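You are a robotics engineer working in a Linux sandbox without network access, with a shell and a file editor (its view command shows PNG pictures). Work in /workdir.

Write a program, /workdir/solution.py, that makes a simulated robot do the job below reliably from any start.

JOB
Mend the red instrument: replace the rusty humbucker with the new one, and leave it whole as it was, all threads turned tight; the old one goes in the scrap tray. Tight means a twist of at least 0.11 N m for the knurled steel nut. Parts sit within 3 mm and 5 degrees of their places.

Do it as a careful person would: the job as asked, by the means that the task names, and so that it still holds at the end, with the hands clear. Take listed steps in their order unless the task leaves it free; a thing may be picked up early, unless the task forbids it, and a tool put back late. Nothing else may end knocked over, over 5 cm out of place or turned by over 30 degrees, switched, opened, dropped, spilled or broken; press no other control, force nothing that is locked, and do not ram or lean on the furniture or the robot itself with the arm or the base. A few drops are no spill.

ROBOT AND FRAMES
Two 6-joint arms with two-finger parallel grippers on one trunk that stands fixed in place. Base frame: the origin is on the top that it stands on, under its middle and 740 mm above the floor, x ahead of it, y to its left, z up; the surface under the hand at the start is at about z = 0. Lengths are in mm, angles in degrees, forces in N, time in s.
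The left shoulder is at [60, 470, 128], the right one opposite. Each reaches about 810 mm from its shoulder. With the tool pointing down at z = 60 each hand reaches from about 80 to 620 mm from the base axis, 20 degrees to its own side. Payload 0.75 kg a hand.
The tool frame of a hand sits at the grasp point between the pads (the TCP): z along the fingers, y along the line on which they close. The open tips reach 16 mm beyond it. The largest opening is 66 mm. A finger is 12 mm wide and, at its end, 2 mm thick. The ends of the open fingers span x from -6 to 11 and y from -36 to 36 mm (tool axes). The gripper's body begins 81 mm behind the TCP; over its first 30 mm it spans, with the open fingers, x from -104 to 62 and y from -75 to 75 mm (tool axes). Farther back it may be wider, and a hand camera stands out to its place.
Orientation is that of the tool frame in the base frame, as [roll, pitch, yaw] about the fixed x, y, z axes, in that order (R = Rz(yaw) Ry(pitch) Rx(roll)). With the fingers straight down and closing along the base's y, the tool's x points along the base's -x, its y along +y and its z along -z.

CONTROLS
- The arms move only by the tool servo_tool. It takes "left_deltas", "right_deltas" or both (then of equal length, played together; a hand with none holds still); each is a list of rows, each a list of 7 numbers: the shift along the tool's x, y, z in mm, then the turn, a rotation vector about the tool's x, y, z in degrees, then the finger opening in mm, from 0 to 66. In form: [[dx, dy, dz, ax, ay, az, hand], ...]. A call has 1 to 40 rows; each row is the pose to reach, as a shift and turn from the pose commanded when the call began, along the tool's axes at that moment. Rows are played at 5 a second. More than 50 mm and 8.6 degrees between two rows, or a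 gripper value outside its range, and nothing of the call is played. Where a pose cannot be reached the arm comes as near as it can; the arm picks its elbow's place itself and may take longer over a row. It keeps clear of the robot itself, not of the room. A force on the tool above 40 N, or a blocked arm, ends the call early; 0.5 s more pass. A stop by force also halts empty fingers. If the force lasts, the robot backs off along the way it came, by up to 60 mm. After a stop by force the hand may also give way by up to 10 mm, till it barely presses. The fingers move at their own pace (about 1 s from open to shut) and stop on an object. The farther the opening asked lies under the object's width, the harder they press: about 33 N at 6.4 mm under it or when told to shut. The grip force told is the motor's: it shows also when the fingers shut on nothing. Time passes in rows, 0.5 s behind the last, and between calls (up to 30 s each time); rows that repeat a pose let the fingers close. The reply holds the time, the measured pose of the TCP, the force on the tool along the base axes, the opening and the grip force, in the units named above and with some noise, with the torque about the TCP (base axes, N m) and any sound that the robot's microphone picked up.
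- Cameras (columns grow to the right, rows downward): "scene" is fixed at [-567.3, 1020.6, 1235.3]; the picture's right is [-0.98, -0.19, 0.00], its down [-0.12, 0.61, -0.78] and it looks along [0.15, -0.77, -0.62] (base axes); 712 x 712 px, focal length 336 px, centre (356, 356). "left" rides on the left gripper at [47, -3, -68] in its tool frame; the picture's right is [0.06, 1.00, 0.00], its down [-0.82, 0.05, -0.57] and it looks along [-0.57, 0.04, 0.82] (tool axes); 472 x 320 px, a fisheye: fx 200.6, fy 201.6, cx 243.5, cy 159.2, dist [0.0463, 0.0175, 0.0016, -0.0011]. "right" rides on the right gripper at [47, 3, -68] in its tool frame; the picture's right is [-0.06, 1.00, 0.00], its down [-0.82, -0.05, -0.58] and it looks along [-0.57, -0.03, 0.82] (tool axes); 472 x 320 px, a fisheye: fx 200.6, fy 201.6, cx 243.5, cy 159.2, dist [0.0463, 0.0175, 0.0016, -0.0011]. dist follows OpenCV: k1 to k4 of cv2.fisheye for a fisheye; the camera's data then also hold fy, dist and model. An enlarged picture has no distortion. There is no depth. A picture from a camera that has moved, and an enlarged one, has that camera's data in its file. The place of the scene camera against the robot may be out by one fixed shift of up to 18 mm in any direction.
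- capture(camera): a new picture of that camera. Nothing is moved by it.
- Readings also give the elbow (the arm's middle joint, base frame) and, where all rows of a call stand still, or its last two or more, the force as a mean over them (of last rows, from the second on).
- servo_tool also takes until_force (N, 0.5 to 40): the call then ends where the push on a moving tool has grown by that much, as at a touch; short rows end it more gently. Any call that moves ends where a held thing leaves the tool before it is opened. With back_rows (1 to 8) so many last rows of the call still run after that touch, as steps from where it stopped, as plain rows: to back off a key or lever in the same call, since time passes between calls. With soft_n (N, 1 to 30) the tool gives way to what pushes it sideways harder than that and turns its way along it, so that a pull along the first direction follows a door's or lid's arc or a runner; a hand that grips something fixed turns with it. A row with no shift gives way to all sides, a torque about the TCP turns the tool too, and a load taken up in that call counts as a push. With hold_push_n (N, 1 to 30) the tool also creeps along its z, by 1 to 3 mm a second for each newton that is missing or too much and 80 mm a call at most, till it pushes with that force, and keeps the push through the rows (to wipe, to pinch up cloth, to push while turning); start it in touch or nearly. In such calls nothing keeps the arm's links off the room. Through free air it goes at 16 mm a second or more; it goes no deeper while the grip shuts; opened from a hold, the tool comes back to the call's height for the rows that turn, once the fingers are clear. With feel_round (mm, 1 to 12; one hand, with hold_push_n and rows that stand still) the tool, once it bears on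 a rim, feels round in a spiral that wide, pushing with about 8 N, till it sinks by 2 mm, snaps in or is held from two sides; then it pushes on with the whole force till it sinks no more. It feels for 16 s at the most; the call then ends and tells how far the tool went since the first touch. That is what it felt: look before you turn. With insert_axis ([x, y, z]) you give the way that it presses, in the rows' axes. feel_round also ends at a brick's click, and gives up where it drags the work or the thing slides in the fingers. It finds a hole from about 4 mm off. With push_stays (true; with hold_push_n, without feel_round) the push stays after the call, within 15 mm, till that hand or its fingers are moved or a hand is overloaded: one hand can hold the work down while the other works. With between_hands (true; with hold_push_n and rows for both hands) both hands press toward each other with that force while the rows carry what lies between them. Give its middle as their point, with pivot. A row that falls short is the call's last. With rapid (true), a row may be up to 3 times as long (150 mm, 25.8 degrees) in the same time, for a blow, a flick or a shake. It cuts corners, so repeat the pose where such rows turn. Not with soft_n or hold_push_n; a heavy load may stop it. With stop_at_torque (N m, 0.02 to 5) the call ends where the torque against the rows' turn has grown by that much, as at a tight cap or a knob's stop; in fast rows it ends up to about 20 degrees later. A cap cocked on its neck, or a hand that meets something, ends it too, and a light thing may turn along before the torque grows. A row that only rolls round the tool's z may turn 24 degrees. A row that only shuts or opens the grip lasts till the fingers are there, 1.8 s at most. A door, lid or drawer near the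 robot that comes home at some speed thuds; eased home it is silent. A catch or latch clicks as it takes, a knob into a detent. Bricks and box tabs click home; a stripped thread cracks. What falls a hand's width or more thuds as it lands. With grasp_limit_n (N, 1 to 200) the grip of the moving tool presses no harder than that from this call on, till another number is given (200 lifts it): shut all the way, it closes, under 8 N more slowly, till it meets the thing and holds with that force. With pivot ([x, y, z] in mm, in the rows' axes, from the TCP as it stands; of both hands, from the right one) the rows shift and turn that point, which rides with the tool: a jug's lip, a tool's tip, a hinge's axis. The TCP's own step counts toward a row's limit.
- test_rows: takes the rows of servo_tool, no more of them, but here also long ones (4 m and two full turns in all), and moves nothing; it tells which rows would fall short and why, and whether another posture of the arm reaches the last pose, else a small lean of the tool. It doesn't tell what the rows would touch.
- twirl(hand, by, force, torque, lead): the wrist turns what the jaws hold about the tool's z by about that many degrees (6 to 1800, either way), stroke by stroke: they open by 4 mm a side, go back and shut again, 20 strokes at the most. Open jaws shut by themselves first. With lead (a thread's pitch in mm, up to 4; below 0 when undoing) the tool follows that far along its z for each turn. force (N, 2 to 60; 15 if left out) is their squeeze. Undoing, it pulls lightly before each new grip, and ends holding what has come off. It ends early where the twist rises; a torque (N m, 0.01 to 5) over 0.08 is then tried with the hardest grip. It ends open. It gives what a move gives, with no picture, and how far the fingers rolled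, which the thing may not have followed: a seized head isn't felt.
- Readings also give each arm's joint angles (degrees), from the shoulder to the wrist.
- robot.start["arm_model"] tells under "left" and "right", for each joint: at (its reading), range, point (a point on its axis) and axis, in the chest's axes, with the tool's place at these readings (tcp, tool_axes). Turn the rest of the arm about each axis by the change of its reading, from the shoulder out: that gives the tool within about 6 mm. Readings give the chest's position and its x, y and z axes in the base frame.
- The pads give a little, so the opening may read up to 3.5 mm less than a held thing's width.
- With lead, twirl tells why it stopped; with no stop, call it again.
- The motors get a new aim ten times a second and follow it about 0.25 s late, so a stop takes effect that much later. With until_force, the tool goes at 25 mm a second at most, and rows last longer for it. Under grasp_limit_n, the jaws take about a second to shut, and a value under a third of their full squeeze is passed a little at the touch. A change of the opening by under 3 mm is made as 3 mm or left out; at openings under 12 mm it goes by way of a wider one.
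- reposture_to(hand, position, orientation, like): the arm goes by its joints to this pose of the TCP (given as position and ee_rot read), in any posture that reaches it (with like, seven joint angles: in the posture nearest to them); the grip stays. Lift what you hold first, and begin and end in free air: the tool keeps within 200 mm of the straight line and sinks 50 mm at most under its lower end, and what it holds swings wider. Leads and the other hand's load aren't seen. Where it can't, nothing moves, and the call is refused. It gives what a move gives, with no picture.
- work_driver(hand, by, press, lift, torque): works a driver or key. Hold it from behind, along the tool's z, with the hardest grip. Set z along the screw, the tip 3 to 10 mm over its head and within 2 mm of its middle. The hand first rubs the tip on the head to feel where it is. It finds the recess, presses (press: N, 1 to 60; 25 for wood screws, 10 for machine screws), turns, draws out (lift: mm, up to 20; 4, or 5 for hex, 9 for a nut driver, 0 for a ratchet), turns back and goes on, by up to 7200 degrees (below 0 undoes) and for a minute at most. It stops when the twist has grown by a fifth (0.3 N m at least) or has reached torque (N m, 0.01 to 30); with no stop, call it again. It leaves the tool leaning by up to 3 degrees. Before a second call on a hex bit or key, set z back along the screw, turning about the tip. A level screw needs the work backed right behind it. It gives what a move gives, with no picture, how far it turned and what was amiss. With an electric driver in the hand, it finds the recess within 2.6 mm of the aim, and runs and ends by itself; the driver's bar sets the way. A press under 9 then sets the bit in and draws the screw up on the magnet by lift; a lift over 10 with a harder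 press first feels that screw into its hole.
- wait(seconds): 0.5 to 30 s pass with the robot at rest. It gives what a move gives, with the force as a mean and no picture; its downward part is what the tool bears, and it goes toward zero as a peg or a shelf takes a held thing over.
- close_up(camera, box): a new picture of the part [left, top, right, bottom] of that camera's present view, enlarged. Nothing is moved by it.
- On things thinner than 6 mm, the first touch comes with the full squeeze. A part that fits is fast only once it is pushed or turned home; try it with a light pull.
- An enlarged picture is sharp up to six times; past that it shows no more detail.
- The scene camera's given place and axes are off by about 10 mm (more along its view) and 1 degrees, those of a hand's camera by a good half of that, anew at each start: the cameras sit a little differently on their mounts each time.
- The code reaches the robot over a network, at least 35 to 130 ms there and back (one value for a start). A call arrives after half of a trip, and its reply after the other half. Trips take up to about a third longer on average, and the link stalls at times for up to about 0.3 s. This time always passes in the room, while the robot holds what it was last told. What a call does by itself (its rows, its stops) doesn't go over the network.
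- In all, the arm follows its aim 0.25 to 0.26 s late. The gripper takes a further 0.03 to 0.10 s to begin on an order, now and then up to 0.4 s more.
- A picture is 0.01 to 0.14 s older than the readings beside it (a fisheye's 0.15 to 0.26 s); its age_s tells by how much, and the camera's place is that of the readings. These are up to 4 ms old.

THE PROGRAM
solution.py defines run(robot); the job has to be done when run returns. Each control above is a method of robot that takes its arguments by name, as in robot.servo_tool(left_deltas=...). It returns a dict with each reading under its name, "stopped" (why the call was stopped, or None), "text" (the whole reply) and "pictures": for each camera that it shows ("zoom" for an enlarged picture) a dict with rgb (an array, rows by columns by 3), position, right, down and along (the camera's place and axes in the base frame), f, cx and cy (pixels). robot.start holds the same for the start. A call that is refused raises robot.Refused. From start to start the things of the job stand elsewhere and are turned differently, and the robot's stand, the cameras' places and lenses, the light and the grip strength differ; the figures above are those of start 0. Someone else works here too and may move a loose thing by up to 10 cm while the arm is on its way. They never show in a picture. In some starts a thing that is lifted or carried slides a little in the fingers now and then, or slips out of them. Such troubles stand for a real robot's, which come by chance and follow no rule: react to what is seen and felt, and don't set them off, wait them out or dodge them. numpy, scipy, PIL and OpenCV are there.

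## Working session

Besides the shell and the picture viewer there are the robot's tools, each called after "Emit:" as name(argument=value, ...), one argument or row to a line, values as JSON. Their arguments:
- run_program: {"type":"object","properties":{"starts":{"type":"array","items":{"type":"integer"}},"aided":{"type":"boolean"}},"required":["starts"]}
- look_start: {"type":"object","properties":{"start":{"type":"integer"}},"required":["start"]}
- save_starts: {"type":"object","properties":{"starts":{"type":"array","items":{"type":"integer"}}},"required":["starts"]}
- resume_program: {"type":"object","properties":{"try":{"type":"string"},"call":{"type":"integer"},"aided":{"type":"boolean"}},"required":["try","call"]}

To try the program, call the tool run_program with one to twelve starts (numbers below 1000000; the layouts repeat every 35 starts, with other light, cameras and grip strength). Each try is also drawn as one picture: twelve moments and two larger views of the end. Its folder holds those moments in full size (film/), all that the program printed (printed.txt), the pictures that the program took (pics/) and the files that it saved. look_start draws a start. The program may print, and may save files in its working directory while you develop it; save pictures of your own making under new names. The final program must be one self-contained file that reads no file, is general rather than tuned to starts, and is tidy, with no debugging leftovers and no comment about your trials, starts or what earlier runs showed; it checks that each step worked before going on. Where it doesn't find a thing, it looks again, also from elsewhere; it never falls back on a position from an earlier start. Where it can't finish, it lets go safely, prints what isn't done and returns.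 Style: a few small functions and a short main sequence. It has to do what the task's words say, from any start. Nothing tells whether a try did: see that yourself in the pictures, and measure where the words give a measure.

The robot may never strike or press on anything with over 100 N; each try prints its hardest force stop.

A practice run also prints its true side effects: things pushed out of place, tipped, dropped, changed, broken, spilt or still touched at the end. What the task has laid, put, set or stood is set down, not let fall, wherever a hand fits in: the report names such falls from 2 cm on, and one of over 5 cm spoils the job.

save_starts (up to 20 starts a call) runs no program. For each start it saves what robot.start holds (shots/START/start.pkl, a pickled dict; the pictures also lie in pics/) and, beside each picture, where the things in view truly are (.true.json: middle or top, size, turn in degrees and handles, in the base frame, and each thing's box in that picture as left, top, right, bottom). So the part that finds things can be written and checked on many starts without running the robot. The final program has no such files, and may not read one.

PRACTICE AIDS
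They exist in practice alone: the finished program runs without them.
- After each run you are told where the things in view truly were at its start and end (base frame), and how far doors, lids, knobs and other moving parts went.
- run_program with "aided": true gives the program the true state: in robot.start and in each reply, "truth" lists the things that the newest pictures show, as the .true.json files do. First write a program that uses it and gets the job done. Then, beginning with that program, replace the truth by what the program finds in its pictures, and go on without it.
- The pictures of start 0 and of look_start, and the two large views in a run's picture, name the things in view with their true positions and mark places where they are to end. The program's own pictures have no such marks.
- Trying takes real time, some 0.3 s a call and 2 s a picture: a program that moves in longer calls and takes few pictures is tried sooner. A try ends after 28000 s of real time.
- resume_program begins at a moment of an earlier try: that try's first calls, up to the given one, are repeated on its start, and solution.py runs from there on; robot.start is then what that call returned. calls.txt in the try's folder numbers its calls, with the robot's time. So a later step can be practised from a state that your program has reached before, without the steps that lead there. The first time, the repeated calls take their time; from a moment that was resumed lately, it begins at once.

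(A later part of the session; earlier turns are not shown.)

```bash
cd /workdir && cat dev/b_hand.py
```

```text
# ---------------------------------------------------------------- the hands

TIP = 16.0                                          # fingertips beyond the TCP
CLEAR = 120.0                                       # the fingertips' height for travel
FINGER = np.array([[11.74, 10.53, -4], [7.7, 1.47, 16.6], [7.84, -0.06, 16],
                   [-1.97, -0.12, 15.9], [-9.25, 1.9, -4]])   # as the hand's camera sees it
KNUCKLE = box((-30, 17), (6, 80), (-38,))
FRICTION = np.array([0.11, 0.78, 0.42, 0.15, 0.22, 0.17])     # how far it holds each joint back
JOINTS = [0, 1, 3, 4, 5, 6]
SURE = 3.2                                          # so much evidence does not come by chance


def both_sides(points, gap):
    points = points + (0, gap / 2, 0)
    return points, (points * (1, -1, 1))[::-1]


def fingers_model(eye, view):
    return [(*polyline(line, 0.8, closed=False, trim=0.6), dark_tone) for line in both_sides(FINGER, view.gap)]


def hand_shape(gap):
    """Points on the fingers' flanks, the gripper's body and the camera, in the tool frame."""
    flank = [box((-2 - 0.37 * h, 7.8 + 0.19 * h), (0, 2 + 0.44 * h), (TIP - h,)) for h in range(0, 80, 4)]
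    body = box(np.linspace(-104, 62, 7), np.linspace(-75, 75, 7), (-81, -111, -141))
    camera = box((55,), (-15, 15), (-62,))
    return np.concatenate([*both_sides(np.concatenate(flank), gap), body, camera])


class Arm:
    """One arm, with the sag and friction of its joints allowed for."""

    part = held = None                                         # what it holds, and where in the tool frame

    def __init__(self, robot, side):
        self.robot, self.side, self.team = robot, side, [self]
        start = robot.start
        arm = start["arm_model"][side]
        chest = pose(np.array(start["chest axes"]).T, start["chest position"])
        self.tool = chest @ pose(Rotation.from_matrix(np.array(arm["tool_axes"]).T).as_matrix(), arm["tcp"])
        axes = unit(np.array(arm["axis"])[JOINTS]) @ chest[:3, :3].T
        self.sense = np.r_[np.ones(5), -np.sign(axes[5] @ self.tool[:3, 2])]    # both wrists undo as they count up
        self.axes, self.rest = axes * self.sense[:, None], np.array(arm["at"])[JOINTS] * self.sense
        self.limits = np.array(arm["range"])[JOINTS]
        self.pivots = apply(chest, arm["point"])[JOINTS]
        self.note(start)
        self.error = np.zeros(6)                               # true pose minus reading
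        self.doubt = 1.0                                       # about that: 0 just after a fix, 1 with none
        self.aim, self.opening = self.read, 66.0               # as commanded last
        self.sag = np.array([0, -0.5, 0, 0, 0, 0.0])           # how far weight holds each joint back
        self.friction, self.tuned_at = FRICTION, np.full(6, np.inf)

    def note(self, reply):
        self.readings = {name.removeprefix(self.side + "_"): value for name, value in reply.items()}
        turn = Rotation.from_euler("xyz", self.readings["ee_rot"], degrees=True)
        self.read = pose(turn.as_matrix(), self.readings["position"])
        self.joints = np.array(self.readings["joint angles"])[JOINTS] * self.sense
        self.gap = self.readings["finger_gap"]

    def call(self, control, **arguments):
        reply = control(**arguments)
        for arm in self.team:
            arm.note(reply)
        return reply

    @property
    def pose(self):
        return moved(self.read, self.error)

    def reading_for(self, goal):
        return pose(spin(*-self.error[3:])[:3, :3] @ goal[:3, :3], goal[:3, 3] - self.error[:3])

    def forward(self, q):
        """Tool pose and Jacobian at the joint angles q."""
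        M, axes, pivots = np.eye(4), [], []
        for axis, pivot, angle in zip(self.axes, self.pivots, q - self.rest):
            axes.append(M[:3, :3] @ axis)
            pivots.append(apply(M, pivot))
            M = M @ nudge(np.r_[0, 0, 0, axis * angle], pivot)
        M = M @ self.tool
        return M, np.r_[np.radians(np.cross(axes, M[:3, 3] - pivots)).T, np.transpose(axes)]

    def solve(self, read, q=None, margin=0.0):
        """Joint angles that give this reading, or None where it is out of reach."""
        q = np.array(self.joints if q is None else q, float)
        for _ in range(40):
            q[2] = max(q[2], 13)                               # a straight elbow could bend either way
            M, J = self.forward(q)
            step = np.linalg.lstsq(J, offset(M, read), rcond=1e-6)[0]
            q += step / max(1, abs(step).max() / 12)
            if abs(step).max() < 1e-3:
                q[5] = wrap(q[5])
                return q if ((q > self.limits[:, 0] + margin) & (q < self.limits[:, 1] - margin)).all() else None
        return None

    def rows(self, aims):
        return {f"{self.side}_deltas": [[*map(float, (*M[:3, 3], *rotvec(M), self.opening))]
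                                        for M in inv(self.aim) @ np.array(aims)]}

    def can_reach(self, goal):
        """Whether the arm gets to the goal from above, clear of the robot's own body."""
        way = [self.reading_for(M) for M in (shift(x=-8) @ raised(goal), goal @ shift(z=-60), goal @ shift(z=4))]
        if any(self.solve(M, margin=6) is None for M in way):
            return False
        return "every row is in reach" in self.robot.test_rows(**self.rows(way))["text"]

    def play(self, aims, opening=None, **options):
        """Command these poses, one a row; returns the reply."""
        self.opening = self.opening if opening is None else opening
        before, way = self.read, offset(self.aim, aims[0])
        n = int(max(norm(way[:3]) / 40, norm(way[3:]) / 7)) + 1
        lead_in = [moved(self.aim, way * k / n) for k in range(1, n)]
        reply = self.call(self.robot.servo_tool, **self.rows(lead_in + aims), **options)
        self.aim, way = aims[-1], offset(before, self.read)
        self.doubt = min(1.0, self.doubt + norm(way[:3]) / 300 + norm(way[3:]) / 900)
        short = "out of reach" in reply["text"] and norm(offset(self.read, self.aim))
        if reply["stopped"] or short or "hold_push_n" in options:
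            self.anchor()
        if self.part and self.gap < self.part.span(inv(self.held)) - 2.5:
            lost, self.part = self.part, None
            lost.pose = self.pose @ self.held
            raise Lost(f"the {lost.name} slipped out of the fingers")
        if short > 15 and not reply["stopped"]:
            raise Blocked(f"the {self.side} hand fell short of its goal")
        if reply["stopped"] and not options:
            raise Blocked(f"the {self.side} hand met something on its way")
        return reply

    def strain(self):
        """The joint angles, and how far the command pulls at each joint beyond its weight."""
        q, aimed = self.solve(self.read), self.solve(self.aim)
        return (self.joints, np.zeros(6)) if q is None or aimed is None else (q, aimed - q - self.sag)

    def relaxed(self):
        """A command that holds the arm where it is, with no joint about to slip."""
        q, strain = self.strain()
        return self.forward(q + self.sag + strain.clip(-0.3 * self.friction, 0.3 * self.friction))[0]

    def anchor(self):
        """Command afresh the pose that leaves the arm where it is, free of strain."""
        self.aim = self.forward(self.strain()[0] + self.sag)[0]
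        angles = Rotation.from_matrix(self.aim[:3, :3]).as_euler("xyz", degrees=True)
        try:
            self.call(self.robot.reposture_to, hand=self.side, position=self.aim[:3, 3].tolist(),
                      orientation=angles.tolist(), like=self.readings["joint angles"])
        except self.robot.Refused:
            self.aim = self.read

    def tune(self):
        """In free air: swing each joint to and fro to learn its sag and friction in this posture."""
        self.anchor()
        q, sway, lags = self.strain()[0] + self.sag, (3 * FRICTION + 2) * (1, -1, 1, 1, 1, 1), []
        for steps in 2 * [(0.3, 0.6, 1, 1), (0.7, 0.4, 0, 0)]:
            self.play([self.forward(q + k * sway)[0] for k in steps])
            lags.append(self.strain()[1] + self.sag)
        felt = (np.mean(lags[::2], 0) - np.mean(lags[1::2], 0)) / 2 * np.sign(sway)
        self.friction = np.clip((FRICTION + 2 * felt) / 3, 0.8 * FRICTION, 1.6 * FRICTION)
        self.sag, self.tuned_at = np.mean(lags, 0), q

    def move(self, goal, opening=None, pace=30.0, insist=False, **options):
        """One straight move; False if it ended at a touch."""
        target, friction = self.reading_for(goal), self.friction
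        way = offset(self.read, target)
        (q0, strain), q1 = self.strain(), self.solve(target)
        near = self.solve(moved(target, -way * min(1, 8 / (norm(way) + 1e-9))), q1)
        if q1 is None or near is None:
            raise Blocked(f"the {self.side} hand cannot reach {goal[:3, 3].round()}")
        if abs(q1[5] - q0[5]) > 120:
            self.roll(q1[5])
            return self.move(goal, opening, pace, **options)
        sense = np.sign(q1 - near) * (abs(q1 - near) > friction / 4)
        lead = np.where(sense, sense * np.clip(sense * strain * insist, friction, 1.6 * friction),
                        strain.clip(-0.3 * friction, 0.3 * friction))
        end = self.forward(q1 + self.sag + lead)[0]
        first = moved(self.read, offset(target, end)) if norm(way[:3]) < 60 else self.aim
        way = offset(first, end)
        n = int(np.ceil(max(norm(way[:3]) / pace, norm(way[3:]) / 6, 1)))
        aims = [moved(first, way * min(k / n, 1)) for k in range(n + 2)]
        for k in range(0, len(aims), 34):
            if self.play(aims[k:k + 34], opening, **options)["stopped"]:
                return False
        if not options:
            q = self.strain()[0]
            self.sag += 0.3 * (sense * (q - q0) > 2 * friction) * np.clip(q1 - q, -friction, friction)
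        return True

    def feel(self, goal, force):
        """Move slowly toward the goal; False if something stands in the way, and not just friction."""
        stuck = 0
        for _ in range(6):
            before = self.pose
            if self.move(goal, pace=4, until_force=force + 4 * stuck):
                return True
            stuck = stuck + 1 if norm(offset(before, self.pose)[:3]) < 2 else 0
            if stuck == 2:
                break
        return False

    def reach(self, goal, within, point=(0, 0, TIP)):
        """Move gently to the goal, and then exactly."""
        def far():
            return norm(offset(self.pose, goal)[:3]) > 5
        if far() and not self.feel(goal, 14) and far():
            raise Blocked(f"the {self.side} hand met something on its way")
        self.home_in(goal, within, point)

    def home_in(self, goal, within, point):
        """Correct until a point of the tool lies within (sideways, height) of its goal, or bears on something."""
        for _ in range(12):
            miss = offset(self.pose @ shift(*point), goal @ shift(*point))
            level = norm(miss[3:]) < 1.2
            arrived = level and norm(miss[:2]) < within[0] and abs(miss[2]) < within[1]
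            if arrived or norm(self.readings["ft_force"]) > 20:
                return
            J = self.forward(self.joints)[1]
            J_point = J + np.r_[np.radians(np.cross(J[3:].T, self.pose[:3, :3] @ point)).T, 0 * J[3:]]
            across = abs(unit(J[:3, 0]) @ miss[:3])
            used = np.ones(6)
            if level and norm(miss) < 5:            # joints move in jerks: leave alone those that are right
                used[1] = abs(np.linalg.solve(J_point, miss)[1]) > 0.4
                if across < 0.5 * within[0]:
                    used[[0, 3, 5]] = 0
                elif norm(miss[:2]) ** 2 - across ** 2 < (0.5 * within[0]) ** 2 and abs(miss[2]) < within[1]:
                    used[[1, 2, 4]] = 0
            weights = np.array([1, 1, 1, 0.3, 0.3, 0.3])
            dq = np.linalg.lstsq(J_point * used * weights[:, None], miss * weights, rcond=1e-6)[0]
            self.move(moved(self.pose, J @ dq), pace=4, insist=True)

    def travel(self, goal, opening=None):
        """Go to a pose by way of the free air over everything on the bench."""
        if norm(offset(self.pose, goal) * (1, 1, 0, 1, 1, 1)) > 20:
            self.rise()
            self.move(raised(goal), opening)
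            if abs(self.joints - self.tuned_at)[1:3].max() > 30 and self.pose[0, 3] > 220:
                self.tune()
        self.move(goal, opening, pace=15)

    def rise(self):
        """Go straight up to the height for travel, or as far as the arm reaches."""
        for lift in np.arange(raised(self.pose)[2, 3] - self.pose[2, 3], 5, -8):
            if self.solve(self.reading_for(shift(z=lift) @ self.pose)) is not None:
                return self.move(shift(z=lift) @ self.pose, pace=15)

    def press(self, force, seconds=1.0, **options):
        """Bear down with this force."""
        return self.play([self.aim] * round(5 * seconds), hold_push_n=force, **options)

    def grip(self, opening):
        self.play([self.relaxed()] * 2, opening)
        return self.gap

    def roll(self, to, rise=0.0):
        """Turn the last joint alone to this angle."""
        by, start = self.joints[5] - to, self.relaxed()
        n = max(int(np.ceil(abs(by) / 23)), 1)
        self.play([start @ shift(z=-rise * k / n) @ spin(z=by * k / n) for k in range(n + 1)])


def raised(M):
    """The tool pose M, lifted to the height for travel."""
    return shift(z=max(0.0, CLEAR - apply(M, (0, 0, TIP))[2])) @ M


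class Hand(Arm):
    """An arm with its camera, by which it corrects its own pose and finds parts."""

    def __init__(self, robot, side):
        super().__init__(robot, side)
        self.lens = robot.start["pictures"][side]
        self.mount = inv(self.read) @ camera_pose(self.lens)   # the camera as the robot reports it
        self.eye = self.mount                                  # the camera as it really sits

    def picture(self, low, high, subject=None):
        """A sharp picture of this part of the view, with the fingers and their load masked."""
        pic = self.robot.close_up(camera=self.side, box=[int(v) for v in (*low, *high)])["pictures"]["zoom"]
        self.read = camera_pose(pic) @ inv(self.mount)
        view = View(pic, self.pose @ self.eye)
        view.gap = self.gap
        for finger in both_sides(np.r_[FINGER, KNUCKLE], self.gap):
            view.hide(apply(self.pose, finger))
        if self.part and self.part is not subject:
            view.hide(apply(self.pose @ self.held, self.part.hull))
        return view

    def look(self, points, margin, subject=None):
        uv = pixels(self.lens, apply(inv(self.pose @ self.eye), points))
        size = np.array(self.lens["rgb"].shape[1::-1])
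        middle = np.clip((uv.min(0) + uv.max(0)) / 2, 50, size - 50)
        half = np.minimum(np.minimum(middle, size - middle), np.clip(np.ptp(uv, axis=0).max() / 2 + margin, 30, 130))
        return self.picture(middle - half, middle + half, subject)

    def look_around(self):
        return [self.picture((left, 10), (left + 230, 240)) for left in (20, 225)]

    def calibrate(self):
        """Find how the camera really sits, from the fingers at two openings."""
        views = []
        for opening in (24.0, 66.0):
            self.grip(opening)
            views.append(self.look(apply(self.pose, np.concatenate(both_sides(FINGER, self.gap))), 30))
            views[-1].camera = self.mount
            views[-1].hidden[:] = 0
        M, share, _ = fit(views, fingers_model, np.eye(4), self.mount[:3, 3], (6, 5, 6, 0.5, 0.5, 0.5), 80)
        if share > 0.7:
            self.eye = inv(M) @ self.mount
        return share > 0.7

    def fix(self, model, M, views=None):
        """Correct the hand's pose by pictures of a model that is known to stand at M."""
        views, tries = views or self.look_around(), []
        for doubt in sorted({min(self.doubt, 0.4), 1.0}):
            sigma = np.r_[[1 + 9 * doubt] * 3, [0.4 + 4 * doubt] * 3]
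            tries.append(fit(views, model, M, self.pose[:3, 3], sigma, 12 + 70 * doubt, least=110))
            if tries[-1].share > 0.88:
                break
        seen, share, _ = max(tries, key=lambda found: found.share)
        if share > 0.68:
            correction = M @ inv(seen)
            self.error, self.doubt = offset(self.read, correction @ self.pose), 0.0
            for view in views:
                view.camera = correction @ view.camera
        return share > 0.68

    def match(self, part, guesses, doubt, tilt):
        """Fit a part to one picture from each of these poses."""
        hull = np.concatenate([apply(M, part.hull) for M in guesses])
        distance = norm(hull.mean(0) - (self.pose @ self.eye)[:3, 3])
        view = self.look(hull, 8 + 400 * doubt / distance, part)
        sigma = (doubt, doubt, doubt, tilt, tilt, tilt if part.round else max(tilt, 1 + doubt))
        for M in guesses:
            yield part.fit(view, M, sigma, 12 + 3 * doubt * view.lens["f"] / distance)

    def see(self, part, M, doubt, tilt=3.0):
        """The pose of a part that lies within about doubt mm of M, or None."""
        [first] = self.match(part, [M], doubt, tilt)
        if first.evidence < SURE and doubt > 7:
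            for other in self.match(part, around(M, 2 * doubt), doubt, tilt):
                if other.evidence > SURE:
                    return other.pose
        return first.pose if first.share > part.share else None

    def holds_askew(self):
        return norm(swing(self.held[:3, 2], inv(self.part.grasp)[:3, 2])) > 8

    def see_held(self, watcher=None):
        """Find again how the held part sits in the fingers."""
        for doubt, tilt in ((2, 3), (6, 12)):
            seen = (watcher or self).see(self.part, self.pose @ self.held, doubt, tilt)
            if seen is not None:
                self.held = inv(self.pose) @ seen
                return True
        return False
```

```bash
cd /workdir && sed -n 1,330p dev/e_job.py
```

```text
# ---------------------------------------------------------------- handling parts

TIGHT = 0.115                       # N m
NUT_GRIP = PLATE_TOP + 4.1          # the fingertips' height for turning a nut, well clear of the plate
FRICTION_TORQUE = 0.025             # what the turning wrist reads without a load
TURNS = (0, 50, -50, 100, -100, 150, -150)          # the headings in which a part may be set down


class Bench:
    """The two hands, the instrument's pose G, and the loose parts."""

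    def __init__(self, robot):
        self.left, self.right = self.hands = [Hand(robot, side) for side in ("left", "right")]
        self.left.team = self.right.team = self.hands
        self.G, self.model = None, closed_model
        self.plate, self.rusty, self.new, self.tray = map(replace, (COVER, RUSTY, NEW, TRAY))
        self.clutter = covered([])                  # where unknown things stand on the mat
        self.barred = covered([])                   # where setting a part down has failed
        self.nuts, self.knobs = [replace(NUT) for _ in POSTS], [replace(KNOB) for _ in POSTS[:2]]

    def fix(self, hand, views=None):
        return hand.fix(self.model, self.G, views)

    def hand_for(self, part):
        """The left hand, or the right one where the part lies too far for it; the other is kept away."""
        far = norm(part.pose[:2, 3] - self.left.pivots[1, :2]) > 560
        hand, other = self.hands[::-1] if far else self.hands
        rest(other)
        return hand

    def lying(self, but=None):
        """The parts that are known to lie somewhere."""
        parts = [self.plate, self.rusty, self.new, self.tray, *self.nuts, *self.knobs]
        return [part for part in parts if part.pose is not None and part not in (but, self.left.part, self.right.part)]

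    def obstacles(self, but=None):
        return [*[part.outline() for part in self.lying(but) if part is not self.tray],
                *[apply(self.tray.pose, top) for top in TRAY_WALLS],
                *[apply(self.G, top) for top in (BODY, *SHAFTS, *FITTINGS)]]

    def floor(self):
        """A map of the height at which things come to rest."""
        return covered([apply(self.G, BODY)]) * BODY_TOP

    def search(self, hand, part):
        """Find a part from above, beginning where it was seen last."""
        hunt = Hunt(self, part)
        hand.rise()
        here = [hand.pose] if hunt.last and norm(hand.pose[:2, 3] - hunt.near) < 90 else []
        for lookout in [*here, *lookouts(hand, hunt.near)]:
            hand.travel(lookout, None if hand.part else 66)
            views = hand.look_around()
            self.fix(hand, views)
            hunt.scan(hand, views)
            if hunt.score > SURE:
                break
        if hunt.found is None:
            raise Failed(f"the {part.name} is nowhere to be seen")
        part.leads = (*part.leads, hunt.found)
        reverse = part in self.nuts and hunt.found[:3, 2] @ part.pose[:3, 2] < 0    # a nut's two faces look alike
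        part.pose = part.turned_over(hunt.found) if reverse else hunt.found

    def suits(self, hand, part, goal):
        """Whether the hand has room at this pose over the mat, and reaches a little beyond it."""
        points, need = apply(goal, hand_shape(30)), 4 + norm(lean_of(goal)) / 5    # a leaning hand is less exact
        crowded = at(self.clutter, points[points[:, 2] < 65]).any() or clearance(points, self.obstacles(part)) < need
        return not crowded and hand.can_reach(shift(z=-15) @ goal)

    def bare_mat(self, hand, part, near):
        """Where the mat is seen to be bare, or to bear only this part; what else stands on it is noted as clutter."""
        views = hand.look_around()
        self.fix(hand, views)
        rgb, taken = top_view(views, 0), covered([*self.obstacles(part), self.tray.outline()])
        seen, hue = ~widened(~rgb.any(-1), 1), cv2.blur(rgb / (rgb.sum(-1, keepdims=True) + 1), (3, 3))
        bare = norm(hue - np.median(hue[seen & ~taken & near], axis=0), axis=-1) < 0.05
        if part is not hand.part:
            bare |= widened(shadow(apply(part.pose, part.hull), views[0].camera[:3, 3]), 4)
        self.clutter = np.where(seen, ~bare & ~taken, self.clutter)
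        return seen & bare & ~taken

    def free_spot(self, hand, part, grasp):
        """A pose on the bare mat where a part that is held so can be set down, and then taken again."""
        wish = apply(self.G, (-120, 190, 0) if hand is self.left else (-140, -330, 0))[:2]
        detour = norm(GRID - wish, axis=-1) + 1.5 * np.maximum(180 - GRID[..., 0], 0)     # cramped near the trunk
        bare = covered([])
        for k, lookout in enumerate(lookouts(hand, wish)):
            hand.travel(lookout)
            bare |= self.bare_mat(hand, part, detour < 150)
            places = clearings(bare, max(part.width + 16, 38), np.where(self.barred, np.inf, detour), 230)
            for (posture, onward), place, turn in product(righted(part, grasp)[:k + 1], places, TURNS):
                spot = shift(*place) @ spin(z=heading(self.G) + turn)
                if self.suits(hand, part, spot @ posture @ grasp) and self.suits(hand, part, spot @ onward):
                    return spot @ posture
        raise Failed("there is no free spot on the mat")

    def choose_grasp(self, hand, part):
        """The plainest grasp of a loose part that is in reach and has room for the fingers."""
        def awkwardness(way):
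            points = apply(way[2], hand_shape(part.width + 12))
            return way[0] + 4 * (part.round and at(self.clutter, points[abs(points[:, 2] - 45) < 20]).any())

        hull, obstacles = apply(part.pose, part.hull), self.obstacles(part)
        ways = sorted(grasps(part, max(hull[:, 2].min(), at(self.floor(), hull.mean(0)))), key=awkwardness)
        for need in (4.0, 1.0, -2.0):
            for _, lying, goal in ways:
                for opening in part.span(inv(lying) @ goal) + np.array([12, 9]):
                    if clearance(apply(goal, hand_shape(opening)), obstacles) > need and hand.can_reach(goal):
                        part.pose = lying
                        return inv(lying) @ goal, opening
        raise Lost(f"the {part.name} lies out of the {hand.side} hand's reach")

    def approach(self, hand, part, grasp, opening):
        """Bring the open fingers round a part, looking again on the way."""
        depth = TIP - apply(inv(grasp), part.hull)[:, 2].min()
        for back, doubt in ((60, 9), (min(depth, 14) + 8, 3)):
            hand.travel(part.pose @ grasp @ shift(z=-back), opening)
            if part.pose[2, 3] + part.top > BODY_TOP:
                self.fix(hand)
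            seen = hand.see(part, part.pose, doubt)
            if seen is None:
                raise Lost(f"the {part.name} is not where it was")
            part.pose = seen
        hand.reach(part.pose @ grasp, (1.0, 1.5))

    def take(self, hand, part, grasp, opening):
        self.approach(hand, part, grasp, opening)
        excess = hand.grip(0) - part.span(grasp)
        held = inv(hand.pose) @ part.pose
        across = held[:3, abs(held[1, :3]).argmax()]
        skew, middle = swing(across * np.sign(across[1]), (0, 1, 0)), apply(held, part.middle)
        if not -2.5 < excess < 2.5 + norm(skew) / 8:
            raise Lost(f"the fingers missed the {part.name}")
        if excess < 1 and part is not self.plate:   # the fingers have centred it and lie flat on its flanks
            held = nudge(np.r_[0, -middle[1], 0, skew], middle) @ held
        hand.part, hand.held, part.leads = part, held, ()
        hand.move(shift(z=30) @ hand.pose, pace=3)
        if part is not self.plate:
            hand.see_held()
        if part in self.knobs:
            notice_bore(hand)
        if part is self.new and hand.holds_askew():
            notice_ears(hand)

    def unscrew(self, hand, nut):
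        """Turn a nut off its post, stroke by stroke, and lift it clear."""
        for height in (100, 72):
            hand.travel(nut.seat @ shift(z=height - 54) @ nut.grasp, 28)
            if not self.fix(hand):
                raise Failed("the instrument is not where it was")
        hand.reach(nut.seat @ shift(z=2) @ nut.grasp, (1, 1.5))
        home = hand.joints[5]
        for stroke in range(12):
            hand.part = None
            regrip(hand, nut.seat[:2, 3], -165)
            hand.roll(165, rise=0.9)
            hand.part, hand.held = nut, inv(nut.grasp)
            if stroke > 5 and hand.feel(shift(z=9) @ hand.pose, 12):
                hand.feel(shift(z=22) @ hand.pose, 12)
                hand.roll(home)
                return hand.see_held()
        hand.part = None
        raise Failed("the nut does not come off its thread")

    def pick_up(self, hand, part):
        """Take a part by its plain grasp; where it lies badly for that, first move it to a free spot."""
        if part is self.plate:
            return self.take(hand, part, part.grasp, part.width + 14)
        if part in self.nuts and part.pose[2, 2] > 0 and norm(offset(part.seat, part.pose)[:3] * (1, 1, 0.3)) < 3.5:
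            return self.unscrew(hand, part)
        for _ in range(6):
            grasp, opening = self.choose_grasp(hand, part)
            if part is self.rusty or norm(offset(grasp, part.grasp) * (1, 1, 0.4, 1, 1, 1)) < 1.5:
                return self.take(hand, part, grasp, opening)
            spot = self.free_spot(hand, part, grasp)
            self.take(hand, part, grasp, opening)
            self.set_down(hand, spot)
        raise Lost(f"the {part.name} cannot be taken squarely")

    def release(self, hand):
        """Open the fingers and draw them back."""
        if hand.part:
            hand.part.pose = hand.pose @ hand.held
        hand.part = None
        if hand.opening < 10:
            hand.grip(min(hand.gap + 11, 66))
            back = -40 * hand.pose[:3, 2]
            if abs(hand.pose[2, 1]) > 0.77:         # the upper finger tips over what was set down on its edge
                back[2] = 2
            if raised(hand.pose)[2, 3] > hand.pose[2, 3] + 15:
                with suppress(Blocked):
                    hand.move(shift(*back) @ hand.pose, pace=10)

    def set_down(self, hand, spot):
        part, goal = hand.part, spot @ inv(hand.held)
        hand.travel(shift(z=30) @ goal)
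        if hand.feel(shift(z=-20) @ goal, 6) or offset(goal, hand.pose)[2] > 15:
            self.barred |= norm(GRID - spot[:2, 3], axis=-1) < 40
            raise Blocked(f"the {part.name} cannot be set down there")
        self.release(hand)
        seen = hand.see(part, part.settled(part.pose), 4 + slant(part.pose) / 6)
        if seen is None or slant(seen) > 15:
            raise Lost(f"the {part.name} does not lie as it was set down")
        part.pose = seen

    def handle(self, hand, part, deliver, delivered=lambda: False):
        """Take a part and deliver it; whenever it gets away, find it and begin again."""
        for attempt in range(6):
            try:
                if hand.part is part:
                    hand.rise()
                    if part not in (self.plate, self.rusty) and hand.holds_askew():
                        self.set_down(hand, self.free_spot(hand, part, inv(hand.held)))
                elif attempt:
                    self.release(hand)
                    self.search(hand, part)
                    if delivered():
                        return
                    if part.round and self.hand_for(part) is not hand:
                        break
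                if hand.part is not part:
                    self.pick_up(hand, part)
                return deliver()
            except (Lost, Blocked) as trouble:
                print("Trying again:", trouble)
        raise Lost(f"the {hand.side} hand does not get hold of the {part.name}")

    def check_seated(self, hand, part):
        for doubt in (2, 4):
            seen = hand.see(part, part.seat, doubt)
            miss = np.inf if seen is None else abs(offset(part.seat, seen)[:3]) / (3, 3, part.slack)
            if np.max(miss) < 1:
                part.pose = seen
                return
            hand.move(shift(z=25) @ hand.pose)
            self.fix(hand)
        raise Lost(f"the {part.name} does not sit in its place")

    def lay_out(self, G):
        """Note where the instrument stands, with each of its parts in place."""
        self.G = G
        seats = [np.eye(4), PICKUP_SEAT, *[shift(*post, PLATE_TOP) for post in POSTS],
                 *[shift(*post, KNOB_SEAT) for post in POSTS[:2]]]
        for part, seat in zip([self.plate, self.rusty, *self.nuts, *self.knobs], seats):
            part.pose = part.seat = G @ seat
        self.new.seat = self.rusty.seat


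class Hunt:
    """The search for one part: where it is likely to lie, and the best match so far."""

    def __init__(self, bench, part):
        self.part, self.last = part, [] if part.pose is None else [part.pose]
        self.near = apply(part.pose, part.middle)[:2] if self.last else np.array([260, -260])
        self.others = [other for other in bench.lying(part) if other not in (bench.plate, bench.tray)]
        self.floor, self.fitted = bench.floor(), covered([apply(bench.G, top) for top in FITTINGS])
        self.chance = 1 / (1 + (norm(GRID - self.near, axis=-1) / 120) ** 2) if self.last else self.floor == 0
        self.score, self.found = 0.6 * SURE, None

    def merit(self, match):
        part, M = self.part, match.pose
        if any(other.model is part.model and part.distance(other.pose, M) < 12 for other in self.others):
            return 0
        middle, aslant = apply(M, part.middle), ramp(slant(M), 6, 14)
        misled = sum(part.distance(lead, M) < 9 and lead[:3, 2] @ M[:3, 2] > 0.8 for lead in part.leads)
        return match.evidence * at(self.chance, middle) ** 0.15 - 0.5 * (misled + aslant) - at(self.fitted, middle)

    def scan(self, hand, views):
        """Take a close look at each of the likely places in these views."""
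        part, height = self.part, self.floor + 0.7 * np.ptp(self.part.hull[:, 2])
        taken = self.fitted | covered([other.outline() for other in self.others])
        allowed = self.chance * ~taken * View(hand.lens, hand.pose @ hand.eye).shows(relief(height))
        for M in self.last + [*likely_places(top_view(views, height), part, allowed, 10)]:
            for _ in range(2):                      # once more from a promising match, which may be a mirror image
                ways = postures(part, M, at(self.floor, apply(M, part.middle)))
                match = max(hand.match(part, ways, 8, 10 if self.last else 3), key=self.merit)
                if self.merit(match) <= self.score:
                    break
                self.score, self.found = self.merit(match), match.pose
                M = match.pose
            if self.score > 1.2 * SURE:
                return


@dataclass
class Insertion:
    """Lowering the held part onto its seat."""
    bench: Bench
    hand: Hand
    seat: np.ndarray
    entry: int                      # so far above the seat it is still free
    watcher: Hand = None            # the other hand, where that has to do the looking
    point: tuple = (0, 0, 0)        # the point of the part that is aimed

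    def observe(self):
        if not self.watcher:
            self.bench.fix(self.hand)
        self.hand.see_held(self.watcher)

    def goal(self, height):
        return shift(z=height) @ self.seat @ inv(self.hand.held)

    def miss(self):
        return offset(self.seat @ shift(*self.point), self.hand.pose @ self.hand.held @ shift(*self.point))

    def seated(self):
        return norm(self.miss()[:2]) < 3 and self.miss()[2] < self.hand.part.slack

    def lower(self):
        """Aim, and go down step by step until the part is in or catches on a rim."""
        hand = self.hand
        for height, within in ((self.entry + 4, (1.5, 2.5)), (self.entry, (0.7, 1.5))):
            hand.reach(self.goal(height), within, apply(hand.held, self.point))
            self.observe()
        for height in range(self.entry - 7, 2, -7):
            hand.home_in(self.goal(height), (0.9, 2), apply(hand.held, self.point))
            hand.see_held(self.watcher)
            if self.miss()[2] > height + 3.5 or norm(self.miss()[3:5]) > 4:
                return
        hand.feel(self.goal(-1), 8)

    def press_home(self, feel_round):
        """Press the part lightly onto its seat; True if it is then seen to be there."""
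        upright = (self.hand.aim[:3, :3].T @ (0, 0, -1)).tolist()
        if feel_round and not self.seated():
            self.hand.press(5, feel_round=3, insert_axis=upright)
        if not self.seated():
            return False
        self.hand.press(5, insert_axis=upright)
```

```bash
cd /workdir && sed -n 330,660p dev/e_job.py
```

```text
        self.hand.press(5, insert_axis=upright)
        self.hand.see_held(self.watcher)
        return self.seated()

    def run(self):
        hand = self.hand
        hand.travel(self.goal(self.entry + 22))
        self.observe()
        for attempt in range(6):
            if not self.watcher and hand.holds_askew():
                raise Blocked(f"the {hand.part.name} has turned in the fingers")
            self.lower()
            if self.press_home(feel_round=attempt > 0):
                return
            hand.move(shift(z=self.entry + 6 - self.miss()[2]) @ hand.pose, pace=4)
            hand.see_held(self.watcher)
        raise Blocked(f"the {hand.part.name} does not go into its place")


def rest(hand):
    goal = down((300, 260 if hand.side == "left" else -280, 220))
    if norm(offset(hand.pose, goal)) > 30:
        hand.travel(goal)


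def regrip(hand, axis, angle, ahead=0.0):
    """Turn the open fingers back to this wrist angle and shut them on the nut, so far ahead of the TCP."""
    for _ in range(3):
        for step, amount, slack in ((hand.grip, 28, 3.0), (hand.roll, angle, 1.3)):
            before = hand.joints
            step(amount)
            hand.sag[1:3] -= 0.5 * (hand.joints - before)[1:3]  # how the free arm creeps tells its sag
            goal = down((*axis, NUT_GRIP + TIP), heading(hand.pose)) @ shift(x=-ahead)
            miss = offset(hand.pose, goal)
            if norm(miss[:2]) > slack or not -slack < miss[2] < 1.5:
                hand.reach(goal, (1, 1.3))
        found = abs(hand.grip(0) - NUT.width) < 2.5
        if found and abs(offset(hand.pose, goal)[2]) < 1.7:
            return
    if not found:
        raise Lost("the nut is not on its post")


def notice_bore(hand):
    """Tell the ends of a held knob apart: the rim of its bore is sharp, the reflections in its dome are blurred."""
    knob, M = hand.part, hand.pose @ hand.part.turned_over(hand.held)
    if unit(apply(inv(hand.held), hand.eye[:3, 3]) - knob.middle)[2] < 0.45:
        return
    view = hand.look(apply(M, knob.hull), 20, knob)
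    M = knob.fit(view, M, (3,) * 6, 25).pose
    rings = view.colours(np.array([apply(M, circle(0, radius)[0]) for radius in np.arange(2.2, 4.8, 0.1)])).mean(-1)
    steps = abs(rings[2:] - rings[:-2])
    if np.median(steps.max(0) / (np.median(steps, 0) + 2)) > 3:
        hand.held = inv(hand.pose) @ M
        raise Blocked("the knob is upside down")


def notice_ears(hand):
    """Tell the faces of a humbucker that was taken on its side apart by its ears, now that they are seen close."""
    M = hand.pose @ hand.held
    supposed, reverse = hand.match(hand.part, [M, hand.part.turned_over(M)], 3, 5)
    if reverse.share > supposed.share + 0.1:
        hand.held = inv(hand.pose) @ reverse.pose
        raise Blocked("the humbucker faces the other way")


def tighten(hand, resists):
    """One stroke onward, in small steps once the nut resists; returns the twist that it took."""
    twists, taken = [0.0], 0.0
    crept = slipped = 0                                         # how far the pads have rolled off the nut, and round it
    with suppress(Blocked):
        while hand.joints[5] > -153 and -3 < crept < 1 and slipped < 80 and taken < 1.6 * TIGHT:
            before, step = hand.pose, 4 if resists or max(twists[-4:]) > 0.06 else 12
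            hand.roll(hand.joints[5] - step, rise=-step / 360)
            twists.append(hand.readings["wrist_torque"][2] - FRICTION_TORQUE)
            taken = max(taken, np.mean(twists[-2:]))
            crept += (inv(before) @ hand.pose)[0, 3] * (step == 4)
            slipped += step * (taken > TIGHT)
    return taken


def screw_down(hand, axis):
    """Turn a nut down its thread; returns the twist that it took in two strokes running."""
    for _ in range(5):
        regrip(hand, axis, 165)
        hand.roll(-165, rise=-0.9)
    twists = [0.0]
    while len(twists) < 9 and min(twists[-2:]) < 1.3 * TIGHT:
        regrip(hand, axis, 165, ahead=1.3)
        twists.append(tighten(hand, twists[-1] > TIGHT))
    return min(twists[-2:])


# ---------------------------------------------------------------- the steps of the job

def calibrate_cameras(bench):
    for hand in bench.hands:
        rest(hand)
        for lean in (0, 20, -15):
            hand.move(hand.pose @ spin(y=-lean))
            if hand.calibrate():
                break
        else:
            raise Failed(f"the {hand.side} camera does not show the fingers")


def survey(hand, M):
    """The instrument's pose with its heading taken from a move along it, since the wrist may read degrees out."""
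    ends = []
    for place in ((-90, 170, 170), (-90, 40, 150)):
        hand.travel(M @ down(place))
        if not hand.fix(closed_model, M):
            return None
        ends.append((hand.read[:3, 3], hand.pose[:3, 3]))
    (read, seen), (read_to, seen_to) = ends
    turn = np.degrees(np.angle(complex(*(read_to - read)[:2]) / complex(*(seen_to - seen)[:2])))
    correction = nudge(np.r_[(read_to - seen_to)[:2], 0, 0, 0, turn], seen_to)
    hand.error = offset(hand.read, correction @ hand.pose)
    return correction @ M


def find_instrument(bench):
    hand = bench.left
    for lookout in lookouts(hand, (360, 60)):
        hand.travel(lookout)
        views = hand.look_around()
        places = likely_places(top_view(views, PLATE_TOP), COVER, 1, 2)
        M = next((M for M in places if hand.fix(closed_model, M, views)), None)
        if M is not None and (G := survey(hand, M)) is not None:
            return bench.lay_out(G)
    raise Failed("the red instrument is nowhere to be seen")


def find_supplies(bench):
    rest(bench.left)
    bench.search(bench.right, bench.tray)
    bench.search(bench.right, bench.new)


def take_off(bench, part):
    """Take a knob or a nut off its post and set it on the mat."""
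    hand = bench.hand_for(part)
    spot = bench.free_spot(hand, part, part.grasp)
    bench.handle(hand, part, lambda: bench.set_down(hand, spot))


def pull_knob(bench, k):
    take_off(bench, bench.knobs[k])


def undo_nut(bench, k):
    take_off(bench, bench.nuts[k])


def lift_plate(bench):
    hand = bench.left

    def hold_aside():
        bench.model = open_model
        hand.travel(bench.G @ shift(-40, 210, 64) @ inv(hand.held))
    rest(bench.right)
    bench.handle(hand, bench.plate, hold_aside)


def scrap_rusty(bench):
    hand, tray = bench.right, bench.tray

    def spot_in_tray():
        tray.pose[2, 3] = 0                         # one picture tells its depth poorly, but it stands on the mat
        turn = min(tray.turns, key=lambda turn: abs(wrap(heading(tray.pose) + turn + 90)))
        return tray.pose @ spin(z=turn) @ hand.part.laid(down((0, 0, 0)) @ hand.held, np.array([0, -12, 4]))

    def into_tray():
        for _ in range(4):
            hand.travel(raised(spot_in_tray() @ inv(hand.held)))
            expected, seen = tray.pose, hand.see(tray, tray.pose, 9)
            if seen is None:
                bench.search(hand, tray)
                continue
            tray.pose = seen
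            if tray.distance(expected, seen) < 20:
                return bench.set_down(hand, spot_in_tray())
        raise Failed("the scrap tray does not stay put")

    def lies_in_tray():
        seen = hand.see(tray, tray.pose, 9)
        if seen is None or slant(bench.rusty.pose) > 10:
            return False
        hull = apply(bench.rusty.pose, bench.rusty.hull)
        return hull[:, 2].min() < 20 and abs(apply(inv(seen), hull.mean(0))[:2]).max() < 55
    bench.handle(hand, bench.rusty, into_tray, lies_in_tray)


def fit_new(bench):
    hand = bench.right

    def into_cavity():
        Insertion(bench, hand, bench.new.seat, 17).run()
        bench.release(hand)
        bench.fix(hand)
        bench.check_seated(hand, bench.new)
    bench.handle(hand, bench.new, into_cavity)


def refit_plate(bench):
    hand, watcher = bench.left, bench.right
    for place in ((-126, -117, 170), (-110, -140, 190), (-140, -100, 160)):
        watcher.travel(bench.G @ down(place, 60), 66)
        watcher.anchor()
        if bench.fix(watcher):
            break
    else:
        raise Failed("the instrument is not where it was")

    def onto_posts():
        Insertion(bench, hand, bench.G, 29, watcher, (*POSTS[1], PLATE_TOP)).run()
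        bench.release(hand)
        bench.check_seated(watcher, bench.plate)
    bench.handle(hand, bench.plate, onto_posts)
    bench.model = closed_model


def do_up_nut(bench, k):
    hand, nut = bench.hand_for(bench.nuts[k]), bench.nuts[k]

    def onto_thread():
        Insertion(bench, hand, shift(z=5) @ nut.seat, 20 if k < 2 else 8).run()
        *axis, height = (hand.pose @ hand.held)[:3, 3]
        home, hand.part, nut.pose = hand.joints[5], None, nut.seat
        twist = screw_down(hand, axis) if height > PLATE_TOP + 2.3 else 0
        hand.anchor()
        if twist < TIGHT:
            hand.part, hand.held = nut, inv(nut.grasp)
            if hand.feel(shift(z=30) @ hand.pose, 12):
                hand.held = nut.turned_over(hand.held)
                raise Blocked("the nut does not take the thread, so it is upside down")
            bench.release(hand)
            raise Lost(f"the nut took a twist of only {twist:.2f} N m")
        bench.release(hand)
        hand.roll(home)
        bench.fix(hand)
        bench.check_seated(hand, nut)
    bench.handle(hand, nut, onto_thread)


def push_knob_on(bench, k):
    hand, knob = bench.hand_for(bench.knobs[k]), bench.knobs[k]
    knob.seat = shift(*bench.nuts[k].pose[:2, 3], KNOB_SEAT) @ spin(z=heading(bench.G))

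    def onto_shaft():
        Insertion(bench, hand, shift(z=0.5) @ knob.seat, 15).run()
        bench.release(hand)
        bench.fix(hand)
        bench.check_seated(hand, knob)
        top = shift(*knob.pose[:2, 3], KNOB_SEAT + knob.top) @ down((2.5, 0, TIP), heading(bench.G))
        for force in (23, 28, 30):
            hand.move(shift(z=12) @ top, 6)
            hand.reach(shift(z=4) @ top, (1, 2))
            hand.feel(shift(z=-3) @ top, 6)
            snapped = "heard" in hand.press(force, 2)["text"]
            hand.move(shift(z=25) @ top, pace=10)
            if snapped:
                hand.grip(30)
                bench.fix(hand)
                return bench.check_seated(hand, knob)
        raise Failed("the knob does not snap home")
    bench.handle(hand, knob, onto_shaft)


def clear_hands(bench):
    for hand in bench.hands:
        rest(hand)


STEPS = [("calibrate the hands' cameras", calibrate_cameras),
         ("find the instrument", find_instrument),
         ("find the scrap tray and the new humbucker", find_supplies),
         *[(f"pull knob {k + 1} off", pull_knob, k) for k in range(2)],
         *[(f"undo nut {k + 1}", undo_nut, k) for k in range(3)],
         ("lift the scratch plate", lift_plate),
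         ("lay the rusty humbucker in the scrap tray", scrap_rusty),
         ("set the new humbucker in", fit_new),
         ("put the scratch plate back", refit_plate),
         *[(f"do nut {k + 1} up tight", do_up_nut, k) for k in range(3)],
         *[(f"push knob {k + 1} on", push_knob_on, k) for k in range(2)],
         ("clear the hands", clear_hands)]


def carry_out(bench, step, *arguments):
    """Do a step; begin it again if a hand meets something or loses its load on the way."""
    for _ in range(3):
        try:
            return step(bench, *arguments)
        except (Lost, Blocked) as trouble:
            print("Beginning the step again:", trouble)
    step(bench, *arguments)


def let_go(bench, hand):
    """Lower what the hand holds until it rests, open the fingers and draw back."""
    with suppress(Failed, hand.robot.Refused):
        if hand.part:
            height = apply(hand.pose @ hand.held, hand.part.hull)[:, 2].min()
            hand.feel(shift(z=-height - 10) @ hand.pose, 8)
    with suppress(Failed, hand.robot.Refused):
        bench.release(hand)
        hand.rise()


def run(robot):
    bench = Bench(robot)
    for k, (_, *step) in enumerate(STEPS):
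        try:
            carry_out(bench, *step)
        except (Failed, robot.Refused) as trouble:
            for hand in bench.hands:
                let_go(bench, hand)
            print(f"Stopped: {trouble}. Not done:", "; ".join(name for name, *_ in STEPS[k:]))
            return
    print("The humbucker is replaced and the instrument is whole again.")
```

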